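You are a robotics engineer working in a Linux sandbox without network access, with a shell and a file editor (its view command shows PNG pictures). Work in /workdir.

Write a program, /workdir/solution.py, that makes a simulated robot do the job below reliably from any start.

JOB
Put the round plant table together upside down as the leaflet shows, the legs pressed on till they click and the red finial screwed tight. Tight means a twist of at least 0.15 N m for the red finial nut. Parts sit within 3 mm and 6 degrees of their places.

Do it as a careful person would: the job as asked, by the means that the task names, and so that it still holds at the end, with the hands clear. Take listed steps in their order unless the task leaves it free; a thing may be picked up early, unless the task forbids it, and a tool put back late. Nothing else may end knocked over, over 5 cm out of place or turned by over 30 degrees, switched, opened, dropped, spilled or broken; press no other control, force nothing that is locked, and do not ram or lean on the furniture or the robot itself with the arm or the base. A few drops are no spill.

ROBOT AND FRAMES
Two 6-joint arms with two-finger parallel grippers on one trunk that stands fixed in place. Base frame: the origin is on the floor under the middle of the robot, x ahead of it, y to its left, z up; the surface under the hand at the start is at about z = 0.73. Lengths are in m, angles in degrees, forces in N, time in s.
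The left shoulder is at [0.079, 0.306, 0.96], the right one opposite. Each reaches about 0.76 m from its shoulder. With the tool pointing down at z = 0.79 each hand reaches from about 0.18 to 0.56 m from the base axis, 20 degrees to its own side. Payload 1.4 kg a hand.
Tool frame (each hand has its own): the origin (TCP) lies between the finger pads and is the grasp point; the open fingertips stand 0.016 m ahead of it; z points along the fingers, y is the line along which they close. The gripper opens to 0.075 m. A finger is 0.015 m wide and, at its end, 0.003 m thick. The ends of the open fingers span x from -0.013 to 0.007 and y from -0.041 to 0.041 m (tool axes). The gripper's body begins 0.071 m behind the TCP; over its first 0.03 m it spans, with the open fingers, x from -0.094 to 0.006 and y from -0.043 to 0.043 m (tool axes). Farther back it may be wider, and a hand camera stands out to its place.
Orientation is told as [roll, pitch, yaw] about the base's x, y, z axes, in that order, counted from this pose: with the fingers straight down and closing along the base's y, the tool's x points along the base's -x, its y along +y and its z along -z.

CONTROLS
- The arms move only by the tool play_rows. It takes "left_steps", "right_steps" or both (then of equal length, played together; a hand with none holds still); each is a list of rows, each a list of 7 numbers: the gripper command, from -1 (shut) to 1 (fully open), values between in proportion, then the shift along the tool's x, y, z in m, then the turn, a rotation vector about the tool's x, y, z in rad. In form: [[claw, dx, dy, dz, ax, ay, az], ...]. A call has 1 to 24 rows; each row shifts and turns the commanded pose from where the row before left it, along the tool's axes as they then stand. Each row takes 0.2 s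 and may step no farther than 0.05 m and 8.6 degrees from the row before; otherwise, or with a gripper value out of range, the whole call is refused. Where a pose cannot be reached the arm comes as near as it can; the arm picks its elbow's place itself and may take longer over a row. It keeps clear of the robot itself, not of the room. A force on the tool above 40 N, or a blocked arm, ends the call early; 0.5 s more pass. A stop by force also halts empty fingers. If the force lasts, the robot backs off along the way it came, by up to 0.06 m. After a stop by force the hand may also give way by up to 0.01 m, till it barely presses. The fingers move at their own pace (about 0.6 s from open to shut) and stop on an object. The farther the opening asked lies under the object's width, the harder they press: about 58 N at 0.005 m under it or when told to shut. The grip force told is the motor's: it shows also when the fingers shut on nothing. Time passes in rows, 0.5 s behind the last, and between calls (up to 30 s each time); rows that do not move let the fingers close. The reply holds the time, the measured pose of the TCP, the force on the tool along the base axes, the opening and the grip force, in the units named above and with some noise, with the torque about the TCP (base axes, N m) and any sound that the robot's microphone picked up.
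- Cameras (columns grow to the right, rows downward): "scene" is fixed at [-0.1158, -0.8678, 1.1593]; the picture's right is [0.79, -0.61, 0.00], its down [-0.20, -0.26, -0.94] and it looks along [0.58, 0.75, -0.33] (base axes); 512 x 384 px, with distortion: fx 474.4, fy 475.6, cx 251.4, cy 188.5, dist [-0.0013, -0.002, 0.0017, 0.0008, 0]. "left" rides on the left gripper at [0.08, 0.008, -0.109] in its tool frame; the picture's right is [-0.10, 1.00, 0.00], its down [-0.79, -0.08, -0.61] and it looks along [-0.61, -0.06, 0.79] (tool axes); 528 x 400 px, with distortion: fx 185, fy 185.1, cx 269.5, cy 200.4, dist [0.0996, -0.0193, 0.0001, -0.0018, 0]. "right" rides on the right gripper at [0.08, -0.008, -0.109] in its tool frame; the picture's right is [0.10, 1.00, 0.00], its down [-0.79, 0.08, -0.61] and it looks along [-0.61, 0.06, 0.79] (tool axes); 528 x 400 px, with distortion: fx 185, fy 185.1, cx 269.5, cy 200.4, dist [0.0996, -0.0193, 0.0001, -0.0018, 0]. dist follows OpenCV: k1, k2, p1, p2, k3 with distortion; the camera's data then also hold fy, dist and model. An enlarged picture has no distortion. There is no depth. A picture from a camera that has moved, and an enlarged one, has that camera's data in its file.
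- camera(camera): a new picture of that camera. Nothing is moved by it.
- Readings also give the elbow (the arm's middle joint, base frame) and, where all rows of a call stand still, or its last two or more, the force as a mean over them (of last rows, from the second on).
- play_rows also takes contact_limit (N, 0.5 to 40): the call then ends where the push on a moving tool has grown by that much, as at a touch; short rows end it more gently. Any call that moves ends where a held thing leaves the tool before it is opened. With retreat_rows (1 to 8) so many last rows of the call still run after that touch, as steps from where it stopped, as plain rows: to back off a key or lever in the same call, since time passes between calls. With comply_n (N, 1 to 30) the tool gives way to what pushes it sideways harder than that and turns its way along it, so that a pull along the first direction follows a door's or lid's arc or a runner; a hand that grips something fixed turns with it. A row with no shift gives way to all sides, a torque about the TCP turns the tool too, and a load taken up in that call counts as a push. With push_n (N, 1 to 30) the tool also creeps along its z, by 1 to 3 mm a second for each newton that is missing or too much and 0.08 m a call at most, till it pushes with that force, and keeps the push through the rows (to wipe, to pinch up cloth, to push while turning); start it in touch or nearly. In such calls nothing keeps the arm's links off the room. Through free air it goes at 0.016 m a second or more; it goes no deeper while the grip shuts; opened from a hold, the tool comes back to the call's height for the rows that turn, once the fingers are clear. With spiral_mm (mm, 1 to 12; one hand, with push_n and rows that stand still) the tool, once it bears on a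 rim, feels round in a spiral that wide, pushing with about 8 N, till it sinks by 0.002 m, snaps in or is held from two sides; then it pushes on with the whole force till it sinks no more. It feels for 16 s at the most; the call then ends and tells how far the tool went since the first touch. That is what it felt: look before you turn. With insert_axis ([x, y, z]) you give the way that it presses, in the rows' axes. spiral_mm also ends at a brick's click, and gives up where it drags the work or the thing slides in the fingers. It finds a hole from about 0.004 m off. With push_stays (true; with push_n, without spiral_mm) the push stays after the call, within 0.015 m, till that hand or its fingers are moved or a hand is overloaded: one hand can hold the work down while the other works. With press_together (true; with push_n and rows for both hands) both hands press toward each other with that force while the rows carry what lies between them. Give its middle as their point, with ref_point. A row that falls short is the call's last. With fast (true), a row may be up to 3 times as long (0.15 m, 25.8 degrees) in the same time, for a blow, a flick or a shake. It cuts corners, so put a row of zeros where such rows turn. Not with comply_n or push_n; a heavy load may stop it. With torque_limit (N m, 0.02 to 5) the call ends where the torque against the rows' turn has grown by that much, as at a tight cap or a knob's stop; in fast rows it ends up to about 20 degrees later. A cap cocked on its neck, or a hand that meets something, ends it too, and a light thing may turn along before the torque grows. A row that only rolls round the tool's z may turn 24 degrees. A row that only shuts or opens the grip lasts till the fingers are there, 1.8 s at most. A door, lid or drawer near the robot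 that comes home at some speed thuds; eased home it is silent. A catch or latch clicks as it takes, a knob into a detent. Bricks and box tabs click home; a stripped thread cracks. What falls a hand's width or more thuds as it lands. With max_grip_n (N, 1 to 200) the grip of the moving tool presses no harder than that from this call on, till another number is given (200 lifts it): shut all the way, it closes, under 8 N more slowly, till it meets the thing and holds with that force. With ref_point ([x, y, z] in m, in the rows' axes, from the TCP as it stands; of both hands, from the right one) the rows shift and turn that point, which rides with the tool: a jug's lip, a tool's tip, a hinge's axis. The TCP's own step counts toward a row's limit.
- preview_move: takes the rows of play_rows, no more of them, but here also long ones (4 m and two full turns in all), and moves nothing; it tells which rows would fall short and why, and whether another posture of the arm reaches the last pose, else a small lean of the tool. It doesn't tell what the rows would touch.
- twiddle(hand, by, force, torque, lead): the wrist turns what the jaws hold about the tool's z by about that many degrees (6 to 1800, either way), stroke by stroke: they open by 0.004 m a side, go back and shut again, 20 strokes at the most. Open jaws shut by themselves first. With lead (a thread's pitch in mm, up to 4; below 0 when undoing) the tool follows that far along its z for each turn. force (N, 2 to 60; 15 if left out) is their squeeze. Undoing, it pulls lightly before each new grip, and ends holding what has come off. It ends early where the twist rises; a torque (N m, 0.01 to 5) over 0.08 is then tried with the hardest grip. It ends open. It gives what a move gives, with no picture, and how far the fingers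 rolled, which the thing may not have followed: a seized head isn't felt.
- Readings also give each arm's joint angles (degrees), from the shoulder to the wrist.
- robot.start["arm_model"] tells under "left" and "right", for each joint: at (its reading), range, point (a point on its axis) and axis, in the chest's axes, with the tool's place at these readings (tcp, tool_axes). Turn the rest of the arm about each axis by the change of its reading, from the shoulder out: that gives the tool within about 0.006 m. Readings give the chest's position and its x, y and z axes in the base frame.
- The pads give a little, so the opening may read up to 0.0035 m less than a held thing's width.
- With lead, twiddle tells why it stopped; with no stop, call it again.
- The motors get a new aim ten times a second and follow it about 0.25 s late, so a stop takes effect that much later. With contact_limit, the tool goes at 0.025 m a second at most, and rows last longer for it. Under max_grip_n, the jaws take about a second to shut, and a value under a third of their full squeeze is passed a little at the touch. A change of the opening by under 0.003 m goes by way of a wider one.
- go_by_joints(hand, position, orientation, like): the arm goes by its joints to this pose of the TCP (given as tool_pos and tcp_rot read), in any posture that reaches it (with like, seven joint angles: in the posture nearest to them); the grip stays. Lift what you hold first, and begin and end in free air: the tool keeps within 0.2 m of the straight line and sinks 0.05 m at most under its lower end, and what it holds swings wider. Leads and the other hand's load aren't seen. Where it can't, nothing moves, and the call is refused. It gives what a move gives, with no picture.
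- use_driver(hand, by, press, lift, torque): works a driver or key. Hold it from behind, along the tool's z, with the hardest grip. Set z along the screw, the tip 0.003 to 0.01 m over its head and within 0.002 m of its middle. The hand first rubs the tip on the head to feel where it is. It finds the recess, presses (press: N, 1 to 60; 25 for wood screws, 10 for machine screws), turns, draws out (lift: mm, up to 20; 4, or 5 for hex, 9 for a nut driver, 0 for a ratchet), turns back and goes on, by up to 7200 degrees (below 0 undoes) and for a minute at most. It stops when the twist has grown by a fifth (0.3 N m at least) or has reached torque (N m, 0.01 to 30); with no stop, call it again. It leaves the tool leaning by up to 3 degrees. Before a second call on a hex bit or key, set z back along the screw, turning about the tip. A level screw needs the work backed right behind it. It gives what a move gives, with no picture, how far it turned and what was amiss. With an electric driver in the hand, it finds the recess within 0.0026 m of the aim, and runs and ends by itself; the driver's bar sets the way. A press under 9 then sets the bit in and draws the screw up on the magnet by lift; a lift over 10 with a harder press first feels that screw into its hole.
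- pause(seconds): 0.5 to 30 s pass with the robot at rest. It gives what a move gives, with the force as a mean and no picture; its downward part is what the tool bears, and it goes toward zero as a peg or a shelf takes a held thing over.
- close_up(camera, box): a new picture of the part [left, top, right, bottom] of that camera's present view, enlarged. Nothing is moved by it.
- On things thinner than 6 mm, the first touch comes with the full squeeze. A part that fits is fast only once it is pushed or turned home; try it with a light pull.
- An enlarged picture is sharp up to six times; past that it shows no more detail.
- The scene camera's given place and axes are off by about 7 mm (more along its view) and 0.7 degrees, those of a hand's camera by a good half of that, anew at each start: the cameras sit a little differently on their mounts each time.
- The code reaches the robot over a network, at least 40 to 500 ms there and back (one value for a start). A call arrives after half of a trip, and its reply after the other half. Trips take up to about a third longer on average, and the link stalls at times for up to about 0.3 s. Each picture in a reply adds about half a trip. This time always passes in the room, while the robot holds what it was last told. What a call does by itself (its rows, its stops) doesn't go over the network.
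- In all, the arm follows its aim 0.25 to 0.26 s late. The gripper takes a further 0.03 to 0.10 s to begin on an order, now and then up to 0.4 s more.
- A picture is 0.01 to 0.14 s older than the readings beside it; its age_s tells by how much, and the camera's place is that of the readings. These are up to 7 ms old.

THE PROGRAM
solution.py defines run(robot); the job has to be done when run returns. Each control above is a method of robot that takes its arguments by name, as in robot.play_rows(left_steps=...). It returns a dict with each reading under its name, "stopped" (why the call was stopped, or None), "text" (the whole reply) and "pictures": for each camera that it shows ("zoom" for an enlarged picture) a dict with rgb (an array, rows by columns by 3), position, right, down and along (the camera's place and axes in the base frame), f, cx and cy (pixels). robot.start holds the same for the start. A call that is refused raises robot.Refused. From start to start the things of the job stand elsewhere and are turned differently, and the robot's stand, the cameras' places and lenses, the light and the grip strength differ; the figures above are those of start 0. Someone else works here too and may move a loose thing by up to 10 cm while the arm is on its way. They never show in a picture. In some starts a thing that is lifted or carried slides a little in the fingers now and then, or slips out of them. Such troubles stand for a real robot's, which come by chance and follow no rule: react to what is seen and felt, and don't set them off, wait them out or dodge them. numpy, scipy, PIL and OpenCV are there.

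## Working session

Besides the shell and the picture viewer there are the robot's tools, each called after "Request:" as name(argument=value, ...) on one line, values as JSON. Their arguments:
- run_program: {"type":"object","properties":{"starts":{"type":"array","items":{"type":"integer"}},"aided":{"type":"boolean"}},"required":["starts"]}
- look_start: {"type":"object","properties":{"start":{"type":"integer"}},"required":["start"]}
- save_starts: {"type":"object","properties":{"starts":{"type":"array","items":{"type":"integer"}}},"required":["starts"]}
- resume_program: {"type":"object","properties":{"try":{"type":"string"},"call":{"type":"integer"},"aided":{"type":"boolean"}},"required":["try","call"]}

Start 0 reads:
clock: 0.0
left_tool_pos: [0.2999, 0.3991, 0.957]
left_tcp_rot: [0.9, 0.6, 0.2]
left_wrist_force: [0.2, -0.1, -1.0]
left_ft_torque: [-0.03, -0.02, -0.02]
left_opening: 0.075
left_grip_force: 0.1
left_joint angles: [-18.7, 6.7, 0.0, 102.8, 70.8, 91.0, -18.5]
left_elbow: [0.108, 0.316, 1.222]
right_tool_pos: [0.3086, -0.2925, 0.9579]
right_tcp_rot: [0.5, -0.6, 0.0]
right_wrist_force: [0.0, -0.1, 0.3]
right_ft_torque: [0.04, 0.02, -0.03]
right_opening: 0.075
right_grip_force: 0.0
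right_joint angles: [1.2, 4.2, 0.0, 105.1, 70.1, 89.5, 1.2]
right_elbow: [0.0989, -0.2989, 1.2231]
chest position: [0.0001, -0.0, 0.9602]
chest axes: [[1.0, -0.0004, 0.0], [0.0004, 1.0, 0.0], [0.0, 0.0, 1.0]]
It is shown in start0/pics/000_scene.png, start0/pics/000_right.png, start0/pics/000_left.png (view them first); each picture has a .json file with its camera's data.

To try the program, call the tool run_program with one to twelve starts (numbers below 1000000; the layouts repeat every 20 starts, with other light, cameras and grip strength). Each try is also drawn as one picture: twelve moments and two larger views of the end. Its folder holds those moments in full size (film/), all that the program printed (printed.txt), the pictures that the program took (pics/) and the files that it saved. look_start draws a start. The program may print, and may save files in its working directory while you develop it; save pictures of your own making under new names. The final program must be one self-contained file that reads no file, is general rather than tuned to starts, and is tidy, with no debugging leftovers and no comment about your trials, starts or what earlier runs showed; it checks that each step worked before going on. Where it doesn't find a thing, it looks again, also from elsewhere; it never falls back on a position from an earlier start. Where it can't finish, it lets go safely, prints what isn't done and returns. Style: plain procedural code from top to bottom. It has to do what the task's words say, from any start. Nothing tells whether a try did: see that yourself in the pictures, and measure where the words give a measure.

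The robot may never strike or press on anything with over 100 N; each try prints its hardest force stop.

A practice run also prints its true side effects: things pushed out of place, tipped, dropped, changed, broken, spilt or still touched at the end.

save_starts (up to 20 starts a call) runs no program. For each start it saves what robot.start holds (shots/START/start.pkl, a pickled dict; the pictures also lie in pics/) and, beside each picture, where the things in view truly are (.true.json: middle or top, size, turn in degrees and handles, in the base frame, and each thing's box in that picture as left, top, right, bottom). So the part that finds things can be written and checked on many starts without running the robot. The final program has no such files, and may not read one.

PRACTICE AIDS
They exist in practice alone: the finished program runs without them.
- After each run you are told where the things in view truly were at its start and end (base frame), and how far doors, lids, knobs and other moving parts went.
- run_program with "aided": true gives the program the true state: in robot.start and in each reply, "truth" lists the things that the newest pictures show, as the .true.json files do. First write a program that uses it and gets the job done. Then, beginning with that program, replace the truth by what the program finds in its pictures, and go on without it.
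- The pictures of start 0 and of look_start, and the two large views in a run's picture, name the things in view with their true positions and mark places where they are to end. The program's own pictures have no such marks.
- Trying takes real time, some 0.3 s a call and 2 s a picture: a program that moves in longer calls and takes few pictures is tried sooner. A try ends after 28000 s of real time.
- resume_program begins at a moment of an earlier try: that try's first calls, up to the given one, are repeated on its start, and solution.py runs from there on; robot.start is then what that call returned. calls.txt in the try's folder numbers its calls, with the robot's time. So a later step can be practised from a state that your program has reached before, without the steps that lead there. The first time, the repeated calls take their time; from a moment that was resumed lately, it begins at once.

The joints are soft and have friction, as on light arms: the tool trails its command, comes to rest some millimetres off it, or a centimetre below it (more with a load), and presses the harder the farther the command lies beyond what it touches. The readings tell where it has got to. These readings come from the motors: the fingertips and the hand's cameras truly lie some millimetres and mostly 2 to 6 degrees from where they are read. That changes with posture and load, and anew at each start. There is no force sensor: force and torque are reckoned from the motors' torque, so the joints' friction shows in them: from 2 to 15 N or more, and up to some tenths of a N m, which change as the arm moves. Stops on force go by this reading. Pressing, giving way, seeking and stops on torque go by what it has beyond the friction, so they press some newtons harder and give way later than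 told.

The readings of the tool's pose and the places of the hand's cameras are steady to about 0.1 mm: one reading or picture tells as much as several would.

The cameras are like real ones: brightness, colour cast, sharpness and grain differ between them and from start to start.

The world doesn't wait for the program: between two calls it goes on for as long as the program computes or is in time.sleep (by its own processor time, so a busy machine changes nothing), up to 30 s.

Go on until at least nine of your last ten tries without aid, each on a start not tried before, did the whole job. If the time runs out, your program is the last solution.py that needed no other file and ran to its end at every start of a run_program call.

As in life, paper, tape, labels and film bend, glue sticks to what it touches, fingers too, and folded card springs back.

```bash
cd /workdir; ls -laR . | head -50; for f in start0/pics/*.json; do echo $f; cat $f; echo; done; nproc; free -g; python3 -c "import cv2, numpy, scipy; print(cv2.__version__, numpy.__version__, scipy.__version__)"
```

```text
.:
total 16
drwxr-xr-x  4 agent agent 4096 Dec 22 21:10 .
drwxr-xr-x 22 root  root  4096 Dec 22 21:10 ..
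drwxr-xr-x  2 agent agent 4096 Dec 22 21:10 pics
drwxr-xr-x  3 agent agent 4096 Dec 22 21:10 start0

./pics:
total 8
drwxr-xr-x 2 agent agent 4096 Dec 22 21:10 .
drwxr-xr-x 4 agent agent 4096 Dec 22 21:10 ..

./start0:
total 12
drwxr-xr-x 3 agent agent 4096 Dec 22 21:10 .
drwxr-xr-x 4 agent agent 4096 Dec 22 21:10 ..
drwxr-xr-x 2 agent agent 4096 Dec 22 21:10 pics

./start0/pics:
total 960
drwxr-xr-x 2 agent agent   4096 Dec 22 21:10 .
drwxr-xr-x 3 agent agent   4096 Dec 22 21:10 ..
-rw-r--r-- 1 agent agent    278 Jan  1  1970 000_left.json
-rw-r--r-- 1 agent agent 287307 Jan  1  1970 000_left.png
-rw-r--r-- 1 agent agent    276 Jan  1  1970 000_right.json
-rw-r--r-- 1 agent agent 318240 Jan  1  1970 000_right.png
-rw-r--r-- 1 agent agent    278 Jan  1  1970 000_scene.json
-rw-r--r-- 1 agent agent 349253 Jan  1  1970 000_scene.png
start0/pics/000_left.json
{"position": [0.2215, 0.4046, 1.0667], "right": [0.0941, 0.9954, 0.0144], "down": [0.7931, -0.0837, 0.6033], "along": [0.6018, -0.0453, -0.7974], "f": 185.0, "cx": 269.5, "cy": 200.4, "fy": 185.1, "dist": [0.0996, -0.0193, 0.0001, -0.0018, 0], "model": "radial", "age_s": 0.047}
start0/pics/000_right.json
{"position": [0.227, -0.3006, 1.0669], "right": [-0.0985, 0.9951, 0.008], "down": [0.7806, 0.0722, 0.6208], "along": [0.6172, 0.0675, -0.7838], "f": 185.0, "cx": 269.5, "cy": 200.4, "fy": 185.1, "dist": [0.0996, -0.0193, 0.0001, -0.0018, 0], "model": "radial", "age_s": 0.031}
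start0/pics/000_scene.json
{"position": [-0.1158, -0.8678, 1.1593], "right": [0.7911, -0.6116, 0.0], "down": [-0.2016, -0.2607, -0.9441], "along": [0.5775, 0.7469, -0.3296], "f": 474.4, "cx": 251.4, "cy": 188.5, "fy": 475.6, "dist": [-0.0013, -0.002, 0.0017, 0.0008, 0], "model": "radial", "age_s": 0.056}
2
               total        used        free      shared  buff/cache   available
Mem:               3           0           3           0           0           3
Swap:              0           0           0
4.12.0 2.3.5 1.16.1
```

View /workdir/start0/pics/000_scene.png

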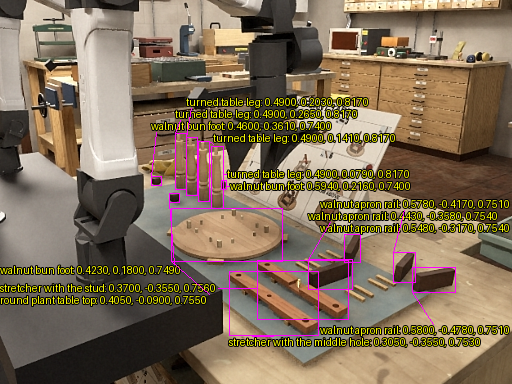

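View /workdir/start0/pics/000_right.png

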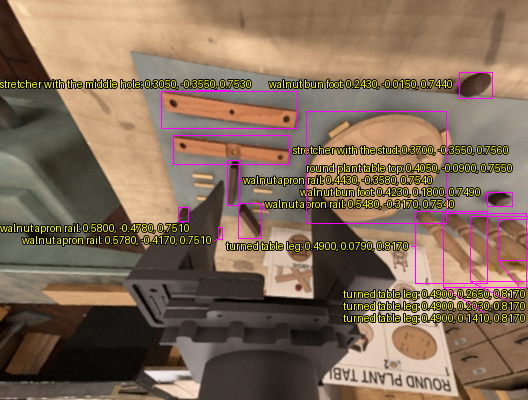

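View /workdir/start0/pics/000_left.png

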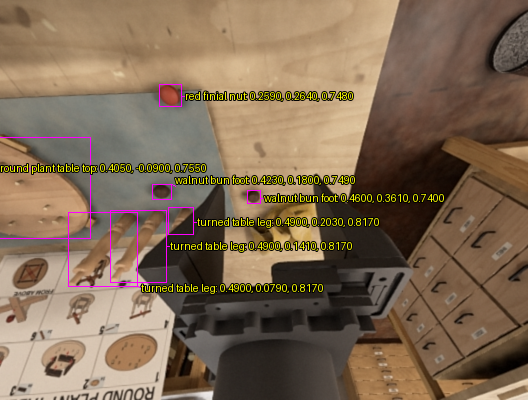

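Request:
save_starts(starts=[0,1,2,3,4,5,6,7,8,9,10,11,12,13,14,15,16,17,18,19])

```text
shots/0: start.pkl, pics/000_scene.true.json, pics/000_right.true.json, pics/000_left.true.json
shots/1: start.pkl, pics/000_scene.true.json, pics/000_right.true.json, pics/000_left.true.json
shots/2: start.pkl, pics/000_scene.true.json, pics/000_right.true.json, pics/000_left.true.json
shots/3: start.pkl, pics/000_scene.true.json, pics/000_right.true.json, pics/000_left.true.json
shots/4: start.pkl, pics/000_scene.true.json, pics/000_right.true.json, pics/000_left.true.json
shots/5: start.pkl, pics/000_scene.true.json, pics/000_right.true.json, pics/000_left.true.json
shots/6: start.pkl, pics/000_scene.true.json, pics/000_right.true.json, pics/000_left.true.json
shots/7: start.pkl, pics/000_scene.true.json, pics/000_right.true.json, pics/000_left.true.json
shots/8: start.pkl, pics/000_scene.true.json, pics/000_right.true.json, pics/000_left.true.json
shots/9: start.pkl, pics/000_scene.true.json, pics/000_right.true.json, pics/000_left.true.json
shots/10: start.pkl, pics/000_scene.true.json, pics/000_right.true.json, pics/000_left.true.json
shots/11: start.pkl, pics/000_scene.true.json, pics/000_right.true.json, pics/000_left.true.json
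shots/12: start.pkl, pics/000_scene.true.json, pics/000_right.true.json, pics/000_left.true.json
shots/13: start.pkl, pics/000_scene.true.json, pics/000_right.true.json, pics/000_left.true.json
shots/14: start.pkl, pics/000_scene.true.json, pics/000_right.true.json, pics/000_left.true.json
shots/15: start.pkl, pics/000_scene.true.json, pics/000_right.true.json, pics/000_left.true.json
shots/16: start.pkl, pics/000_scene.true.json, pics/000_right.true.json, pics/000_left.true.json
shots/17: start.pkl, pics/000_scene.true.json, pics/000_right.true.json, pics/000_left.true.json
shots/18: start.pkl, pics/000_scene.true.json, pics/000_right.true.json, pics/000_left.true.json
shots/19: start.pkl, pics/000_scene.true.json, pics/000_right.true.json, pics/000_left.true.json
```

Request:
look_start(start=1)

```text
clock: 0.0
left_tool_pos: [0.2952, 0.4051, 0.9565]
left_tcp_rot: [0.9, 0.9, 0.2]
left_wrist_force: [0.3, 0.2, 0.9]
left_ft_torque: [0.03, 0.01, 0.0]
left_opening: 0.0751
left_grip_force: 0.2
left_joint angles: [-20.0, 6.5, 0.0, 103.3, 70.8, 91.1, -19.8]
left_elbow: [0.1071, 0.317, 1.2221]
right_tool_pos: [0.3287, -0.2194, 1.0064]
right_tcp_rot: [0.8, -0.5, 0.1]
right_wrist_force: [-0.4, 0.1, -0.2]
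right_ft_torque: [0.0, -0.03, -0.02]
right_opening: 0.0751
right_grip_force: 0.1
right_joint angles: [14.2, 10.7, 0.0, 86.8, 81.8, 89.3, 14.1]
right_elbow: [0.1271, -0.283, 1.2191]
chest position: [0.0001, 0.0, 0.96]
chest axes: [[1.0, -0.0004, 0.0], [0.0004, 1.0, 0.0], [0.0, 0.0, 1.0]]
pictures: runs/002_start1/pics/000_scene.png, runs/002_start1/pics/000_right.png, runs/002_start1/pics/000_left.png
```

```bash
cd /workdir; ls -R shots/0; for f in shots/0/pics/*.true.json; do echo $f; cat $f; echo; done; python3 -c "
import pickle
d=pickle.load(open('shots/0/start.pkl','rb'))
for k,v in d.items():
    if k=='pictures':
        for c,p in v.items(): print(c,{a:(b if a!='rgb' else b.shape) for a,b in p.items()})
    else: print(k,repr(v))
"
```

```text
shots/0:
pics
start.pkl

shots/0/pics:
000_left.json
000_left.png
000_left.true.json
000_right.json
000_right.png
000_right.true.json
000_scene.json
000_scene.png
000_scene.true.json
shots/0/pics/000_left.true.json
{"time_s": 0.0, "things": [{"name": "walnut apron rail", "centre": [0.58, -0.478, 0.751], "size": [0.091, 0.013, 0.03], "yaw": 172.0, "tilt": 8, "foot_top_z": [0.73, 0.772]}, {"name": "walnut bun foot", "centre": [0.243, -0.015, 0.744], "size": [0.028, 0.028, 0.02], "yaw": 17.0, "tilt": 28, "foot_top_z": [0.727, 0.761]}, {"name": "walnut apron rail", "centre": [0.548, -0.317, 0.754], "size": [0.091, 0.013, 0.03], "yaw": 30.0, "tilt": 0, "foot_top_z": [0.739, 0.769]}, {"name": "walnut bun foot", "centre": [0.46, 0.361, 0.74], "size": [0.028, 0.028, 0.02], "yaw": 6.0, "tilt": 0, "foot_top_z": [0.73, 0.75], "box": [247, 190, 260, 203]}, {"name": "walnut apron rail", "centre": [0.443, -0.358, 0.754], "size": [0.091, 0.013, 0.03], "yaw": 175.0, "tilt": 0, "foot_top_z": [0.739, 0.769]}, {"name": "walnut bun foot", "centre":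 [0.423, 0.18, 0.749], "size": [0.028, 0.028, 0.02], "yaw": 14.0, "tilt": 0, "foot_top_z": [0.739, 0.759], "box": [152, 184, 171, 199]}, {"name": "walnut apron rail", "centre": [0.578, -0.417, 0.751], "size": [0.091, 0.013, 0.03], "yaw": 21.0, "tilt": 8, "foot_top_z": [0.73, 0.772]}, {"name": "walnut bun foot", "centre": [0.594, 0.216, 0.74], "size": [0.028, 0.028, 0.02], "yaw": 19.0, "tilt": 0, "foot_top_z": [0.73, 0.75]}, {"name": "stretcher with the stud", "centre": [0.37, -0.355, 0.756], "size": [0.198, 0.024, 0.019], "yaw": -90.0, "tilt": 0, "foot_top_z": [0.747, 0.766]}, {"name": "stretcher with the middle hole", "centre": [0.305, -0.355, 0.753], "size": [0.198, 0.024, 0.012], "yaw": -90.0, "tilt": 0, "foot_top_z": [0.747, 0.759]}, {"name": "turned table leg", "centre": [0.49, 0.265, 0.817], "size": [0.027, 0.027, 0.156], "yaw": -90.0, "tilt": 0, "foot_top_z": [0.739, 0.895]}, {"name": "turned table leg", "centre": [0.49, 0.203, 0.817], "size": [0.027, 0.027, 0.156], "yaw": -90.0, "tilt": 0, "foot_top_z": [0.739, 0.895], "box": [168, 207, 193, 234]}, {"name": "turned table leg", "centre": [0.49, 0.141, 0.817], "size": [0.027, 0.027, 0.156], "yaw": -90.0, "tilt": 0, "foot_top_z": [0.739, 0.895], "box": [110, 210, 166, 282]}, {"name": "turned table leg", "centre": [0.49, 0.079, 0.817], "size": [0.027, 0.027, 0.156], "yaw": -90.0, "tilt": 0, "foot_top_z": [0.739, 0.895], "box": [68, 212, 137, 286]}, {"name": "red finial nut", "centre": [0.259, 0.264, 0.748], "size": [0.025, 0.025, 0.018], "yaw": -81.0, "tilt": 0, "foot_top_z": [0.739, 0.757], "box": [159, 84, 181, 106]}, {"name": "round plant table top", "centre": [0.405, -0.09, 0.755], "size": [0.24, 0.24, 0.032], "yaw": -90.0, "tilt": 0, "foot_top_z": [0.739, 0.771], "box": [-8, 137, 90, 238]}]}
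shots/0/pics/000_right.true.json
{"time_s": 0.0, "things": [{"name": "walnut apron rail", "centre": [0.58, -0.478, 0.751], "size": [0.091, 0.013, 0.03], "yaw": 172.0, "tilt": 8, "foot_top_z": [0.73, 0.772], "box": [178, 207, 188, 221]}, {"name": "walnut bun foot", "centre": [0.243, -0.015, 0.744], "size": [0.028, 0.028, 0.02], "yaw": 17.0, "tilt": 28, "foot_top_z": [0.727, 0.761], "box": [459, 72, 492, 98]}, {"name": "walnut apron rail", "centre": [0.548, -0.317, 0.754], "size": [0.091, 0.013, 0.03], "yaw": 30.0, "tilt": 0, "foot_top_z": [0.739, 0.769], "box": [238, 203, 261, 238]}, {"name": "walnut bun foot", "centre": [0.46, 0.361, 0.74], "size": [0.028, 0.028, 0.02], "yaw": 6.0, "tilt": 0, "foot_top_z": [0.73, 0.75]}, {"name": "walnut apron rail", "centre": [0.443, -0.358, 0.754], "size": [0.091, 0.013, 0.03], "yaw": 175.0, "tilt": 0, "foot_top_z": [0.739, 0.769], "box": [227, 160, 239, 205]}, {"name": "walnut bun foot", "centre": [0.423, 0.18, 0.749], "size": [0.028, 0.028, 0.02], "yaw": 14.0, "tilt": 0, "foot_top_z": [0.739, 0.759], "box": [487, 192, 512, 206]}, {"name": "walnut apron rail", "centre": [0.578, -0.417, 0.751], "size": [0.091, 0.013, 0.03], "yaw": 21.0, "tilt": 8, "foot_top_z": [0.73, 0.772], "box": [218, 227, 222, 239]}, {"name": "walnut bun foot", "centre": [0.594, 0.216, 0.74], "size": [0.028, 0.028, 0.02], "yaw": 19.0, "tilt": 0, "foot_top_z": [0.73, 0.75]}, {"name": "stretcher with the stud", "centre": [0.37, -0.355, 0.756], "size": [0.198, 0.024, 0.019], "yaw": -90.0, "tilt": 0, "foot_top_z": [0.747, 0.766], "box": [173, 135, 289, 164]}, {"name": "stretcher with the middle hole", "centre": [0.305, -0.355, 0.753], "size": [0.198, 0.024, 0.012], "yaw": -90.0, "tilt": 0, "foot_top_z": [0.747, 0.759], "box": [161, 91, 297, 128]}, {"name": "turned table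 leg", "centre": [0.49, 0.265, 0.817], "size": [0.027, 0.027, 0.156], "yaw": -90.0, "tilt": 0, "foot_top_z": [0.739, 0.895], "box": [498, 219, 543, 260]}, {"name": "turned table leg", "centre": [0.49, 0.203, 0.817], "size": [0.027, 0.027, 0.156], "yaw": -90.0, "tilt": 0, "foot_top_z": [0.739, 0.895], "box": [470, 216, 544, 281]}, {"name": "turned table leg", "centre": [0.49, 0.141, 0.817], "size": [0.027, 0.027, 0.156], "yaw": -90.0, "tilt": 0, "foot_top_z": [0.739, 0.895], "box": [443, 213, 526, 287]}, {"name": "turned table leg", "centre": [0.49, 0.079, 0.817], "size": [0.027, 0.027, 0.156], "yaw": -90.0, "tilt": 0, "foot_top_z": [0.739, 0.895], "box": [415, 211, 487, 283]}, {"name": "red finial nut", "centre": [0.259, 0.264, 0.748], "size": [0.025, 0.025, 0.018], "yaw": -81.0, "tilt": 0, "foot_top_z": [0.739, 0.757]}, {"name": "round plant table top", "centre": [0.405, -0.09, 0.755], "size": [0.24, 0.24, 0.032], "yaw": -90.0, "tilt": 0, "foot_top_z": [0.739, 0.771], "box": [306, 111, 446, 223]}]}
shots/0/pics/000_scene.true.json
{"time_s": 0.0, "things": [{"name": "walnut apron rail", "centre": [0.58, -0.478, 0.751], "size": [0.091, 0.013, 0.03], "yaw": 172.0, "tilt": 8, "foot_top_z": [0.73, 0.772], "box": [412, 267, 455, 292]}, {"name": "walnut bun foot", "centre": [0.243, -0.015, 0.744], "size": [0.028, 0.028, 0.02], "yaw": 17.0, "tilt": 28, "foot_top_z": [0.727, 0.761]}, {"name": "walnut apron rail", "centre": [0.548, -0.317, 0.754], "size": [0.091, 0.013, 0.03], "yaw": 30.0, "tilt": 0, "foot_top_z": [0.739, 0.769], "box": [344, 234, 360, 262]}, {"name": "walnut bun foot", "centre": [0.46, 0.361, 0.74], "size": [0.028, 0.028, 0.02], "yaw": 6.0, "tilt": 0, "foot_top_z": [0.73, 0.75], "box": [151, 176, 161, 185]}, {"name": "walnut apron rail", "centre": [0.443, -0.358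, 0.754], "size": [0.091, 0.013, 0.03], "yaw": 175.0, "tilt": 0, "foot_top_z": [0.739, 0.769], "box": [308, 259, 352, 289]}, {"name": "walnut bun foot", "centre": [0.423, 0.18, 0.749], "size": [0.028, 0.028, 0.02], "yaw": 14.0, "tilt": 0, "foot_top_z": [0.739, 0.759], "box": [169, 193, 179, 202]}, {"name": "walnut apron rail", "centre": [0.578, -0.417, 0.751], "size": [0.091, 0.013, 0.03], "yaw": 21.0, "tilt": 8, "foot_top_z": [0.73, 0.772], "box": [393, 252, 415, 282]}, {"name": "walnut bun foot", "centre": [0.594, 0.216, 0.74], "size": [0.028, 0.028, 0.02], "yaw": 19.0, "tilt": 0, "foot_top_z": [0.73, 0.75], "box": [221, 180, 226, 189]}, {"name": "stretcher with the stud", "centre": [0.37, -0.355, 0.756], "size": [0.198, 0.024, 0.019], "yaw": -90.0, "tilt": 0, "foot_top_z": [0.747, 0.766], "box": [257, 260, 348, 319]}, {"name": "stretcher with the middle hole", "centre": [0.305, -0.355, 0.753], "size": [0.198, 0.024, 0.012], "yaw": -90.0, "tilt": 0, "foot_top_z": [0.747, 0.759], "box": [229, 271, 318, 335]}, {"name": "turned table leg", "centre": [0.49, 0.265, 0.817], "size": [0.027, 0.027, 0.156], "yaw": -90.0, "tilt": 0, "foot_top_z": [0.739, 0.895], "box": [175, 133, 186, 189]}, {"name": "turned table leg", "centre": [0.49, 0.203, 0.817], "size": [0.027, 0.027, 0.156], "yaw": -90.0, "tilt": 0, "foot_top_z": [0.739, 0.895], "box": [186, 137, 197, 195]}, {"name": "turned table leg", "centre": [0.49, 0.141, 0.817], "size": [0.027, 0.027, 0.156], "yaw": -90.0, "tilt": 0, "foot_top_z": [0.739, 0.895], "box": [198, 141, 209, 201]}, {"name": "turned table leg", "centre": [0.49, 0.079, 0.817], "size": [0.027, 0.027, 0.156], "yaw": -90.0, "tilt": 0, "foot_top_z": [0.739, 0.895], "box": [211, 146, 223, 208]}, {"name": "red finial nut", "centre": [0.259, 0.264, 0.748], "size":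 [0.025, 0.025, 0.018], "yaw": -81.0, "tilt": 0, "foot_top_z": [0.739, 0.757]}, {"name": "round plant table top", "centre": [0.405, -0.09, 0.755], "size": [0.24, 0.24, 0.032], "yaw": -90.0, "tilt": 0, "foot_top_z": [0.739, 0.771], "box": [171, 208, 282, 261]}]}
stopped None
text 'clock: 0.0\nleft_tool_pos: [0.2999, 0.3991, 0.957]\nleft_tcp_rot: [0.9, 0.6, 0.2]\nleft_wrist_force: [0.2, -0.1, -1.0]\nleft_ft_torque: [-0.03, -0.02, -0.02]\nleft_opening: 0.075\nleft_grip_force: 0.1\nleft_joint angles: [-18.7, 6.7, 0.0, 102.8, 70.8, 91.0, -18.5]\nleft_elbow: [0.108, 0.316, 1.222]\nright_tool_pos: [0.3086, -0.2925, 0.9579]\nright_tcp_rot: [0.5, -0.6, 0.0]\nright_wrist_force: [0.0, -0.1, 0.3]\nright_ft_torque: [0.04, 0.02, -0.03]\nright_opening: 0.075\nright_grip_force: 0.0\nright_joint angles: [1.2, 4.2, 0.0, 105.1, 70.1, 89.5, 1.2]\nright_elbow: [0.0989, -0.2989, 1.2231]\nchest position: [0.0001, -0.0, 0.9602]\nchest axes: [[1.0, -0.0004, 0.0], [0.0004, 1.0, 0.0], [0.0, 0.0, 1.0]]'
clock 0.0
left_tool_pos [0.2999, 0.3991, 0.957]
left_tcp_rot [0.9, 0.6, 0.2]
left_wrist_force [0.2, -0.1, -1.0]
left_ft_torque [-0.03, -0.02, -0.02]
left_opening 0.075
left_grip_force 0.1
left_joint angles [-18.7, 6.7, 0.0, 102.8, 70.8, 91.0, -18.5]
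left_elbow [0.108, 0.316, 1.222]
right_tool_pos [0.3086, -0.2925, 0.9579]
right_tcp_rot [0.5, -0.6, 0.0]
right_wrist_force [0.0, -0.1, 0.3]
right_ft_torque [0.04, 0.02, -0.03]
right_opening 0.075
right_grip_force 0.0
right_joint angles [1.2, 4.2, 0.0, 105.1, 70.1, 89.5, 1.2]
right_elbow [0.0989, -0.2989, 1.2231]
chest position [0.0001, -0.0, 0.9602]
chest axes [[1.0, -0.0004, 0.0], [0.0004, 1.0, 0.0], [0.0, 0.0, 1.0]]
scene {'position': array([-0.1158, -0.8678,  1.1593]), 'right': array([ 0.7911, -0.6116,  0.    ]), 'down': array([-0.2016, -0.2607, -0.9441]), 'along': array([ 0.5775,  0.7469, -0.3296]), 'f': 474.4, 'cx': 251.4, 'cy': 188.5, 'fy': 475.6, 'dist': array([-0.0013, -0.002 ,  0.0017,  0.0008,  0.    ]), 'model': 'radial', 'age_s': 0.056, 'rgb': (384, 512, 3)}
right {'position': array([ 0.227 , -0.3006,  1.0669]), 'right': array([-0.0985,  0.9951,  0.008 ]), 'down': array([0.7806, 0.0722, 0.6208]), 'along': array([ 0.6172,  0.0675, -0.7838]), 'f': 185.0, 'cx': 269.5, 'cy': 200.4, 'fy': 185.1, 'dist': array([ 0.0996, -0.0193,  0.0001, -0.0018,  0.    ]), 'model': 'radial', 'age_s': 0.031, 'rgb': (400, 528, 3)}
left {'position': array([0.2215, 0.4046, 1.0667]), 'right': array([0.0941, 0.9954, 0.0144]), 'down': array([ 0.7931, -0.0837,  0.6033]), 'along': array([ 0.6018, -0.0453, -0.7974]), 'f': 185.0, 'cx': 269.5, 'cy': 200.4, 'fy': 185.1, 'dist': array([ 0.0996, -0.0193,  0.0001, -0.0018,  0.    ]), 'model': 'radial', 'age_s': 0.047, 'rgb': (400, 528, 3)}
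arm_model {'left': {'at': [-18.73, 6.74, 0.0, 102.78, 70.77, 90.99, -18.52], 'range': [[-148.0, 173.0], [-88.0, 118.0], [0.0, 0.0], [2.0, 175.0], [-88.0, 88.0], [2.0, 178.0], [-118.0, 118.0]], 'point': [[0.06, 0.3, -0.0409], [0.0789, 0.3064, 0.0], [0.0789, 0.3064, 0.0], [0.1083, 0.3164, 0.2622], [0.346, 0.3969, 0.2369], [0.383, 0.4095, 0.1627], [0.3453, 0.3974, 0.1276]], 'axis': [[0.0, 0.0, -1.0], [-0.3211, 0.947, 0.0], [0.0, 0.0, 0.0], [-0.3211, 0.947, 0.0], [-0.3211, 0.947, 0.0], [0.947, 0.3211, -0.005], [0.0103, -0.0148, 0.9998]], 'slides': [False, False, False, False, False, False, False], 'tcp': [0.2999, 0.3992, -0.003], 'tool_axes': [[-0.9999, -0.0036, 0.0103], [-0.0035, 0.9999, 0.0149], [-0.0103, 0.0148, -0.9998]]}, 'right': {'at': [1.22, 4.23, 0.0, 105.1, 70.11, 89.49, 1.16], 'range': [[-148.0, 173.0], [-88.0, 118.0], [0.0, 0.0], [2.0, 175.0], [-88.0, 88.0], [2.0, 178.0], [-118.0, 118.0]], 'point': [[0.06, -0.3, -0.0409], [0.08, -0.2996, 0.0], [0.08, -0.2996, 0.0], [0.0994, -0.2991, 0.2633], [0.3504, -0.2938, 0.2388], [0.3907, -0.293, 0.1652], [0.3515, -0.2935, 0.1295]], 'axis': [[0.0, 0.0, 1.0], [-0.0212, 0.9998, 0.0], [0.0, 0.0, 0.0], [-0.0212, 0.9998, 0.0], [-0.0212, 0.9998, 0.0], [-0.9997, -0.0212, -0.0099], [0.0097, 0.0091, -0.9999]], 'slides': [False, False, False, False, False, False, False], 'tcp': [0.3088, -0.2924, -0.0019], 'tool_axes': [[-1.0, -0.001, -0.0098], [-0.0011, 1.0, 0.009], [0.0097, 0.0091, -0.9999]]}}
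```

View /workdir/runs/002_start1/pics/000_scene.png

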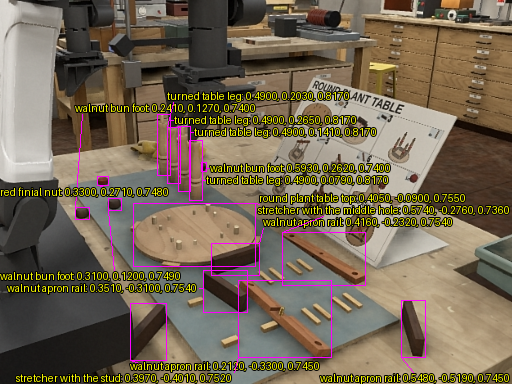

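```bash
cd /workdir; cat > tab.py <<'E'
import json,pickle,sys
import numpy as np
for s in range(20):
    t=json.load(open(f'shots/{s}/pics/000_scene.true.json'))['things']
    d=pickle.load(open(f'shots/{s}/start.pkl','rb'))
    print('==',s,d['left_tool_pos'],d['right_tool_pos'],d['scene']['position'],d['scene']['along'],d['scene']['f'],d['scene']['rgb'].shape[:2],d['left']['f'],d['left']['rgb'].shape[:2], d['chest position'])
    names=sorted(set(x['name'] for x in t))
    out=[]
    for n in names:
        short=n.split()[-1]
        out.append(short+': '+' '.join('(%d,%d,%d;%d%s)'%(*[round(c*1000) for c in x['centre']],x['yaw'],',T%d'%x['tilt'] if x['tilt'] else '') for x in t if x['name']==n))
    print('  '+' | '.join(out))
E
python3 tab.py
```

```text
Traceback (most recent call last):
  File "/workdir/tab.py", line 6, in <module>
    print('==',s,d['left_tool_pos'],d['right_tool_pos'],d['scene']['position'],d['scene']['along'],d['scene']['f'],d['scene']['rgb'].shape[:2],d['left']['f'],d['left']['rgb'].shape[:2], d['chest position'])
                                                        ~^^^^^^^^^
KeyError: 'scene'
```

```bash
cd /workdir; sed -i "s/d\['scene'\]/d['pictures']['scene']/g; s/d\['left'\]/d['pictures']['left']/g" tab.py; python3 tab.py
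```

```text
== 0 [0.2999, 0.3991, 0.957] [0.3086, -0.2925, 0.9579] [-0.1158 -0.8678  1.1593] [ 0.5775  0.7469 -0.3296] 474.4 (384, 512) 185.0 (400, 528) [0.0001, -0.0, 0.9602]
  nut: (259,264,748;-81) | top: (405,-90,755;-90) | hole: (305,-355,753;-90) | stud: (370,-355,756;-90) | leg: (490,265,817;-90) (490,203,817;-90) (490,141,817;-90) (490,79,817;-90) | rail: (580,-478,751;172,T8) (548,-317,754;30) (443,-358,754;175) (578,-417,751;21,T8) | foot: (243,-15,744;17,T28) (460,361,740;6) (423,180,749;14) (594,216,740;19)
== 1 [0.2952, 0.4051, 0.9565] [0.3287, -0.2194, 1.0064] [ 0.0122 -0.9287  1.2067] [ 0.4885  0.7803 -0.3904] 518.2 (384, 512) 185.0 (400, 528) [0.0001, 0.0, 0.96]
  nut: (330,271,748;28) | top: (405,-90,755;-90) | hole: (574,-276,736;94) | stud: (397,-401,752;-89,T20) | leg: (490,265,817;-90) (490,203,817;-90) (490,141,817;-90) (490,79,817;-90) | rail: (351,-310,754;-79) (416,-232,754;-179) (212,-330,745;-142) (548,-519,745;53) | foot: (310,120,749;-29) (593,262,740;-18,T180) (199,0,740;145) (241,127,740;-46)
== 2 [0.3, 0.3956, 0.9554] [0.3052, -0.25, 0.9845] [ 0.0557 -0.9745  1.0704] [ 0.3206  0.8979 -0.3015] 518.2 (384, 512) 185.0 (400, 528) [-0.0001, -0.0001, 0.96]
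  nut: (566,54,743;-174,T30) | top: (405,-90,755;-90) | hole: (306,-318,745;-179) | stud: (480,-263,752;-4,T19) | leg: (490,265,817;-90) (490,203,817;-90) (490,141,817;-90) (490,79,817;-90) | rail: (415,-531,736;-23,T90) (396,-407,754;90) (256,-187,754;95) (452,-354,754;125) | foot: (297,374,740;74) (572,289,740;46) (213,-106,740;38) (569,109,743;-67,T24)
== 3 [0.2943, 0.4088, 0.9555] [0.3295, -0.2172, 0.9789] [-0.0554 -0.914   1.0873] [ 0.5664  0.7806 -0.2642] 518.2 (384, 512) 185.0 (400, 528) [-0.0, 0.0, 0.9599]
  nut: (352,368,739;99) | top: (405,-90,755;-90) | hole: (353,-396,746;-124,T5) | stud: (206,-263,739;88) | leg: (490,265,817;-90) (490,203,817;-90) (490,141,817;-90) (490,79,817;-90) | rail: (579,-245,745;-90) (529,-516,736;16,T90) (576,-425,736;-93,T90) (363,-247,754;10) | foot: (564,217,744;25,T50) (536,161,749;0) (313,76,749;53) (443,203,749;-171)
== 4 [0.3025, 0.3912, 0.9756] [0.311, -0.3141, 1.0198] [ 0.0413 -0.9265  1.1069] [ 0.3489  0.8792 -0.3246] 518.2 (384, 512) 185.0 (400, 528) [-0.0001, -0.0001, 0.9599]Traceback (most recent call last):
  File "/workdir/tab.py", line 11, in <module>
    out.append(short+': '+' '.join('(%d,%d,%d;%d%s)'%(*[round(c*1000) for c in x['centre']],x['yaw'],',T%d'%x['tilt'] if x['tilt'] else '') for x in t if x['name']==n))
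                          ~~~~~~~~^^^^^^^^^^^^^^^^^^^^^^^^^^^^^^^^^^^^^^^^^^^^^^^^^^^^^^^^^^^^^^^^^^^^^^^^^^^^^^^^^^^^^^^^^^^^^^^^^^^^^^^^^^^^^^^^^^^^^^^^^^^^^^^^^^^^^
  File "/workdir/tab.py", line 11, in <genexpr>
    out.append(short+': '+' '.join('(%d,%d,%d;%d%s)'%(*[round(c*1000) for c in x['centre']],x['yaw'],',T%d'%x['tilt'] if x['tilt'] else '') for x in t if x['name']==n))
                                                                                            ~^^^^^^^
KeyError: 'yaw'
```

```bash
cd /workdir; cat > tab.py <<'E'
import json,pickle,sys
import numpy as np
for s in map(int,sys.argv[1:]):
    t=json.load(open(f'shots/{s}/pics/000_scene.true.json'))['things']
    d=pickle.load(open(f'shots/{s}/start.pkl','rb'))
    print('==',s,d['pictures']['scene']['position'])
    names=sorted(set(x['name'] for x in t))
    out=[]
    for n in names:
        short=n.split()[-1]
        out.append(short+': '+' '.join('(%d,%d,%d;%d%s)'%(*[round(c*1000) for c in x['centre']],x.get('yaw',999),',T%d'%x['tilt'] if x.get('tilt') else '') for x in t if x['name']==n and 'centre' in x))
    o=' | '.join(out)
    o=o.replace('top: (405,-90,755;-90) | ','').replace('leg: (490,265,817;-90) (490,203,817;-90) (490,141,817;-90) (490,79,817;-90) | ','')
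    print('  '+o)
    for x in t:
        if 'yaw' not in x: print(x)
E
python3 tab.py $(seq 4 19)
```

```text
== 4 [ 0.0413 -0.9265  1.1069]
  nut: (233,-24,739;-3) | hole: (309,-341,753;86) | stud: (370,-355,756;-90) | rail: (548,-333,754;-92) (486,-247,754;-163) (220,-239,750;18,T7) (427,-481,754;114) | foot: (346,133,749;8) (582,175,740;161) (498,335,740;97) (258,250,749;147) | cloth: (560,429,746;999)
{'name': 'yellow cloth', 'centre': [0.56, 0.429, 0.746], 'corners': [[0.547, 0.339, 0.738], [0.655, 0.355, 0.746], [0.656, 0.505, 0.732], [0.483, 0.511, 0.739]], 'top_z': 0.789, 'own_corners': [[0.547, 0.525, 0.731], [0.475, 0.428, 0.731], [0.547, 0.339, 0.738], [0.656, 0.505, 0.732]], 'lies_open': 0.3, 'box': [211, 134, 287, 157]}
== 5 [ 0.1743 -0.9577  1.0737]
  nut: (318,92,739;46,T180) | top: (505,-90,755;-90) | hole: (405,-355,753;-90) | stud: (470,-355,756;-90) | leg: (590,265,817;-90) (590,203,817;-90) (590,141,817;-90) (590,79,817;-90) | rail: (316,-319,736;-77,T90) (625,-477,754;47) (682,-332,736;77,T90) (517,-268,754;-108) | foot: (450,151,749;176) (468,353,740;-105,T180) (529,117,749;118) (673,18,740;-103)
== 6 [-0.1226 -0.8599  1.0717]
  nut: (290,283,748;-97) | hole: (305,-355,753;-90) | stud: (370,-355,756;-90) | rail: (477,-279,754;99) (582,-457,751;12,T7) (580,-241,745;103) (482,-387,754;5) | foot: (577,82,740;-112) (543,256,749;15) (404,180,749;0) (203,71,740;-143)
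== 7 [0.1133 1.1598 1.2787]
  nut: (277,620,748;-27) | top: (405,360,755;-90) | hole: (305,95,753;-90) | stud: (370,95,756;-90) | leg: (490,715,817;-90) (490,653,817;-90) (490,591,817;-90) (490,529,817;-90) | rail: (220,208,750;20,T7) (444,-47,753;127,T12) (458,197,754;164) (686,-1,745;126) | foot: (216,482,740;172) (573,531,740;18) (223,388,740;37) (572,364,740;18)
== 8 [ 0.068  -1.7757  1.1866]
  nut: (600,221,739;-141) | hole: (305,-355,753;-90) | stud: (370,-355,756;-90) | rail: (567,-496,752;123,T14) (339,-407,754;90) (574,-367,751;-11,T8) (551,-332,754;-180) | foot: (366,287,749;-121) (361,392,740;60) (259,162,749;-79) (334,73,749;98) | cloth: (560,429,746;999)
{'name': 'yellow cloth', 'centre': [0.56, 0.429, 0.746], 'corners': [[0.547, 0.339, 0.738], [0.655, 0.355, 0.746], [0.656, 0.505, 0.732], [0.483, 0.511, 0.739]], 'top_z': 0.789, 'own_corners': [[0.547, 0.525, 0.731], [0.475, 0.428, 0.731], [0.547, 0.339, 0.738], [0.656, 0.505, 0.732]], 'lies_open': 0.3, 'box': [242, 184, 288, 199]}
== 9 [0.1919 1.515  1.093 ]
  nut: (216,580,739;-140) | top: (405,360,755;-90) | hole: (567,-8,746;-29,T6) | stud: (219,154,739;-90) | leg: (490,715,817;-90) (490,653,817;-90) (490,591,817;-90) (490,529,817;-90) | rail: (458,103,754;137) (546,155,754;-89) (266,95,754;-95) (429,-39,754;-84) | foot: (316,555,749;-14) (578,513,740;-109) (433,617,749;-31) (280,627,749;4)
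== 10 [-0.0082 -1.2777  1.2997]
  nut: (226,0,739;-175) | hole: (305,-355,753;-90) | stud: (370,-355,756;-90) | rail: (424,-305,754;-80) (567,-505,751;-28,T13) (227,-332,750;-38,T8) (603,-375,745;84) | foot: (297,187,749;85) (578,242,740;-5) (579,111,740;-61) (353,283,749;-129)
== 11 [-0.0495 -0.9213  1.2181]
  nut: (584,-40,739;179) | hole: (305,-355,753;-90) | stud: (370,-355,756;-90) | rail: (211,-339,745;-98) (485,-448,754;87) (552,-328,754;175) (573,-466,751;175,T8) | foot: (394,224,749;-53) (475,336,740;177) (580,7,740;-62) (276,247,749;-47)
== 12 [ 0.3627 -0.9211  1.1668]
  nut: (486,365,739;-147) | top: (505,-90,755;-90) | hole: (397,-381,753;85) | stud: (384,-244,748;177) | leg: (590,265,817;-90) (590,203,817;-90) (590,141,817;-90) (590,79,817;-90) | rail: (490,-320,754;-114) (337,-359,745;-85) (721,-381,745;-144) (525,-465,754;0) | foot: (420,227,749;143) (430,324,743;-70,T20) (489,244,749;-139) (673,179,740;-165)
== 13 [ 0.0182 -0.8848  1.2744]
  board: (405,-90,740;-90) | hole: (315,-341,753;-95) | stud: (390,-376,753;-76,T3) | rail: (580,-214,745;81) (588,-427,750;-19,T7) (450,-295,754;-90) (214,-343,750;27,T6) | foot: (548,161,749;-36) (572,107,740;104) (275,131,749;93) (412,-247,749;-180)
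== 14 [-0.0949 -0.9729  1.1025]
  nut: (279,282,748;-139) | hole: (220,-101,736;79) | stud: (348,-337,753;91,T27) | rail: (588,-108,736;-83,T90) (249,-341,753;128,T15) (583,21,736;77,T90) (579,-495,736;-98,T90) | foot: (293,91,749;0) (481,376,740;171) (353,198,749;-91) (377,95,749;-117)
== 15 [ 0.2742 -0.9989  1.1749]
  nut: (567,232,743;-18,T30) | hole: (305,-355,753;-90) | stud: (386,-359,754;-103,T3) | rail: (551,-262,754;85) (576,-380,751;-169,T8) (267,-344,754;-81) (590,-477,736;91,T90) | foot: (422,337,740;-131) (606,180,740;-134) (352,339,740;25) (279,205,749;-103)
== 16 [ 0.0895 -1.0035  1.082 ]
  nut: (202,-235,739;-85) | hole: (305,-355,753;-90) | stud: (376,-410,756;-101) | rail: (472,-372,754;178) (584,-480,745;85) (479,-276,754;94) (578,-378,750;-132,T9) | foot: (312,261,749;60) (443,255,749;100) (304,128,749;7) (263,74,749;133)
== 17 [-0.446   1.8256  1.5099]
  nut: (631,760,748;-174) | top: (406,410,755;-102) | hole: (253,172,753;-102) | stud: (325,184,756;78) | leg: (563,739,817;-102) (550,679,817;-102) (537,618,817;-102) (524,557,817;-102) | rail: (566,109,745;-28) (282,175,754;84) (226,247,754;-83) (453,240,754;166) | foot: (353,586,749;-18) (229,483,740;-92) (300,631,749;-125) (243,365,749;-133)
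== 18 [-0.3132 -1.1016  1.397 ]
  nut: (443,89,748;-161) | hole: (305,-355,753;-90) | stud: (548,-436,748;-77) | rail: (574,-234,750;121,T12) (420,-463,754;90) (431,-346,754;110) (487,-364,754;83) | foot: (315,303,749;-40) (580,99,740;-23) (332,232,749;-105) (582,-69,740;32)
== 19 [ 0.3685 -0.9639  1.0633]
  nut: (202,69,739;-68) | hole: (305,-355,753;-90) | stud: (450,-255,748;-2) | rail: (576,-340,736;-88,T90) (425,-402,754;56) (207,-317,745;-131) (662,-393,745;-179) | foot: (337,238,749;-143) (569,311,740;103) (434,136,749;-87) (360,73,749;22)
```

```bash
cd /workdir; mkdir -p v; cat > mont.py <<'E'
import pickle,sys,cv2,numpy as np
cam=sys.argv[1]; ss=list(map(int,sys.argv[2:]))
ims=[]
for s in ss:
    d=pickle.load(open(f'shots/{s}/start.pkl','rb'))
    im=d['pictures'][cam]['rgb'][:,:,::-1].copy()
    cv2.putText(im,str(s),(5,25),0,0.9,(0,255,255),2)
    ims.append(im)
while len(ims)%3: ims.append(ims[0]*0)
cv2.imwrite('v/m.png',np.vstack([np.hstack(ims[i:i+3]) for i in range(0,len(ims),3)]))
E
python3 mont.py scene 2 3 4 5 7 8 9 13 17
cat > solution.py <<'E'
import cv2
def run(robot):
    r=robot.close_up(camera='scene',box=[270,70,470,260])
    print({k:v for k,v in r['pictures']['zoom'].items() if k!='rgb'}, r['pictures']['zoom']['rgb'].shape, r['text'])
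    r=robot.close_up(camera='scene',box=[280,90,380,180])
    r=robot.close_up(camera='scene',box=[360,100,460,190])
    r=robot.close_up(camera='scene',box=[270,150,370,240])
    r=robot.close_up(camera='scene',box=[330,170,430,260])
    r=robot.close_up(camera='scene',box=[120,170,280,290])
    r=robot.close_up(camera='scene',box=[120,105,240,205])
    r=robot.close_up(camera='scene',box=[180,220,380,370])
    r=robot.close_up(camera='scene',box=[60,165,140,225])
    print(r['text'])
E
```

```text
(no output)
```

View /workdir/v/m.png

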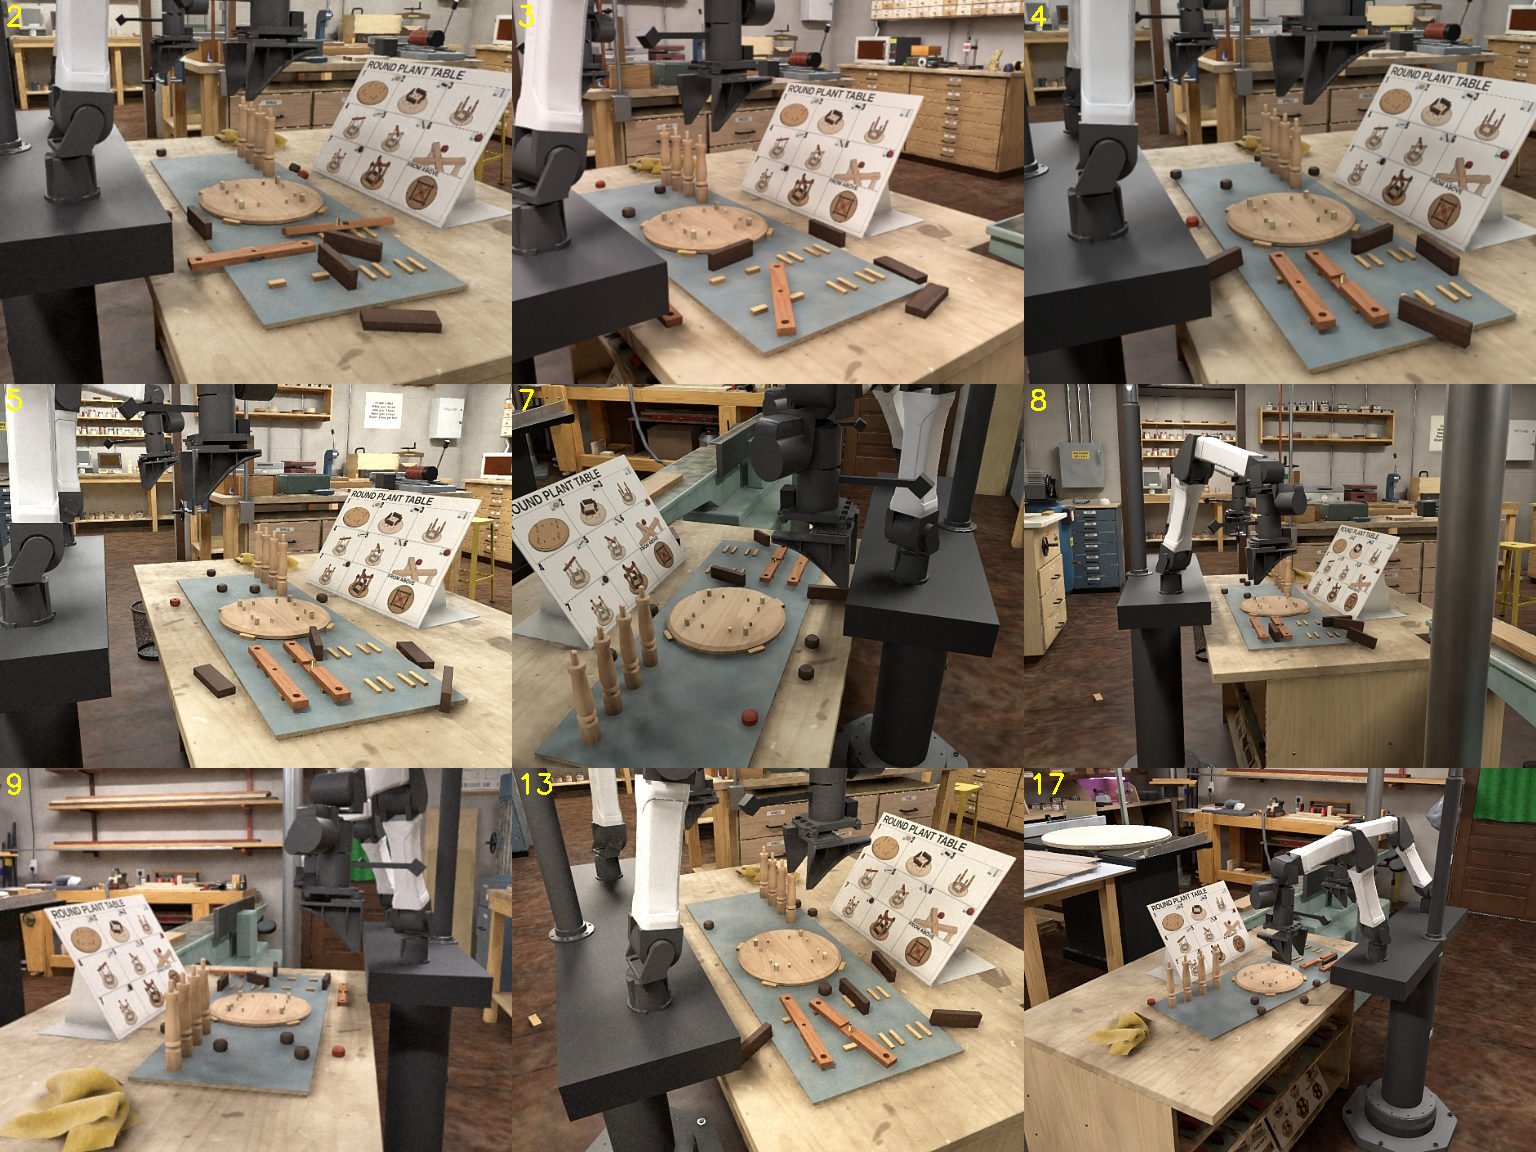

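Request:
run_program(starts=[1])

```text
start 1: the program ran to its end; ended at 1 s after 9 calls; force stops 0; side effects: none; picture: runs/003_start1/film.png
truly, at the start (base frame, m): walnut apron rail middle [0.351, -0.31, 0.754], turned -79.0 degrees; walnut bun foot middle [0.31, 0.12, 0.749], turned -29.0 degrees; walnut apron rail middle [0.416, -0.232, 0.754], turned -179.0 degrees; walnut bun foot middle [0.593, 0.262, 0.74], turned -18.0 degrees; walnut apron rail middle [0.212, -0.33, 0.745], turned -142.0 degrees; walnut bun foot middle [0.199, 0.0, 0.74], turned 145.0 degrees; walnut apron rail middle [0.548, -0.519, 0.745], turned 53.0 degrees; walnut bun foot middle [0.241, 0.127, 0.74], turned -46.0 degrees; stretcher with the stud middle [0.397, -0.401, 0.752], turned -89.0 degrees; stretcher with the middle hole middle [0.574, -0.276, 0.736], turned 94.0 degrees; turned table leg middle [0.49, 0.265, 0.817], turned -90.0 degrees; turned table leg middle [0.49, 0.203, 0.817], turned -90.0 degrees; turned table leg middle [0.49, 0.141, 0.817], turned -90.0 degrees; turned table leg middle [0.49, 0.079, 0.817], turned -90.0 degrees; red finial nut middle [0.33, 0.271, 0.748], turned 28.0 degrees; round plant table top middle [0.405, -0.09, 0.755], turned -90.0 degrees
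truly, at the end (base frame, m): walnut apron rail middle [0.351, -0.31, 0.754], turned -79.0 degrees; walnut bun foot middle [0.31, 0.12, 0.749], turned -29.0 degrees; walnut apron rail middle [0.416, -0.232, 0.754], turned -179.0 degrees; walnut bun foot middle [0.593, 0.262, 0.74], turned -18.0 degrees; walnut apron rail middle [0.212, -0.33, 0.745], turned -142.0 degrees; walnut bun foot middle [0.199, 0.0, 0.74], turned 145.0 degrees; walnut apron rail middle [0.548, -0.519, 0.745], turned 53.0 degrees; walnut bun foot middle [0.241, 0.127, 0.74], turned -46.0 degrees; stretcher with the stud middle [0.397, -0.401, 0.752], turned -89.0 degrees; stretcher with the middle hole middle [0.574, -0.276, 0.736], turned 94.0 degrees; turned table leg middle [0.49, 0.265, 0.817], turned -90.0 degrees; turned table leg middle [0.49, 0.203, 0.817], turned -90.0 degrees; turned table leg middle [0.49, 0.141, 0.817], turned -90.0 degrees; turned table leg middle [0.49, 0.079, 0.817], turned -90.0 degrees; red finial nut middle [0.33, 0.271, 0.748], turned 28.0 degrees; round plant table top middle [0.405, -0.09, 0.755], turned -90.0 degrees
{'position': array([ 0.0122, -0.9287,  1.2067]), 'right': array([ 0.8476, -0.5306,  0.    ]), 'down': array([-0.2072, -0.3309, -0.9206]), 'along': array([ 0.4885,  0.7803, -0.3904]), 'f': 1049.0, 'cx': 15.8, 'cy': 239.7, 'age_s': 0.128} (384, 512, 3) 2.02 times; it has an f, cx and cy of its own
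6.38 times; it has an f, cx and cy of its own
```

```bash
cd /workdir; ls runs/003_start1 runs/003_start1/pics runs/003_start1/film; cat > grid.py <<'E'
import sys,cv2,numpy as np
# usage: grid.py out ncols scale files...
out=sys.argv[1]; n=int(sys.argv[2]); sc=float(sys.argv[3])
ims=[cv2.imread(f) for f in sys.argv[4:]]
H=max(i.shape[0] for i in ims); W=max(i.shape[1] for i in ims)
o=[]
for f,i in zip(sys.argv[4:],ims):
    c=np.zeros((H,W,3),np.uint8); c[:i.shape[0],:i.shape[1]]=i
    c=cv2.resize(c,None,fx=sc,fy=sc,interpolation=cv2.INTER_AREA if sc<1 else cv2.INTER_CUBIC)
    cv2.putText(c,f.split('/')[-1][:-4],(3,12),0,0.4,(0,255,255),1)
    o.append(c)
while len(o)%n: o.append(o[0]*0)
cv2.imwrite(out,np.vstack([np.hstack(o[i:i+n]) for i in range(0,len(o),n)]))
E
python3 grid.py v/m.png 3 1 runs/003_start1/pics/*zoom*.png
```

```text
runs/003_start1:
calls.txt
film
film.png
pics
printed.txt
solution.py

runs/003_start1/film:
00_0s.png
01_0s.png
02_0s.png
03_0s.png
04_0s.png
05_0s.png
06_1s.png
07_1s.png
08_1s.png
09_1s.png
10_1s.png
11_1s.png

runs/003_start1/pics:
000_left.json
000_left.png
000_right.json
000_right.png
000_scene.json
000_scene.png
001_zoom.json
001_zoom.png
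002_zoom.json
002_zoom.png
003_zoom.json
003_zoom.png
004_zoom.json
004_zoom.png
005_zoom.json
005_zoom.png
006_zoom.json
006_zoom.png
007_zoom.json
007_zoom.png
008_zoom.json
008_zoom.png
009_zoom.json
009_zoom.png
```

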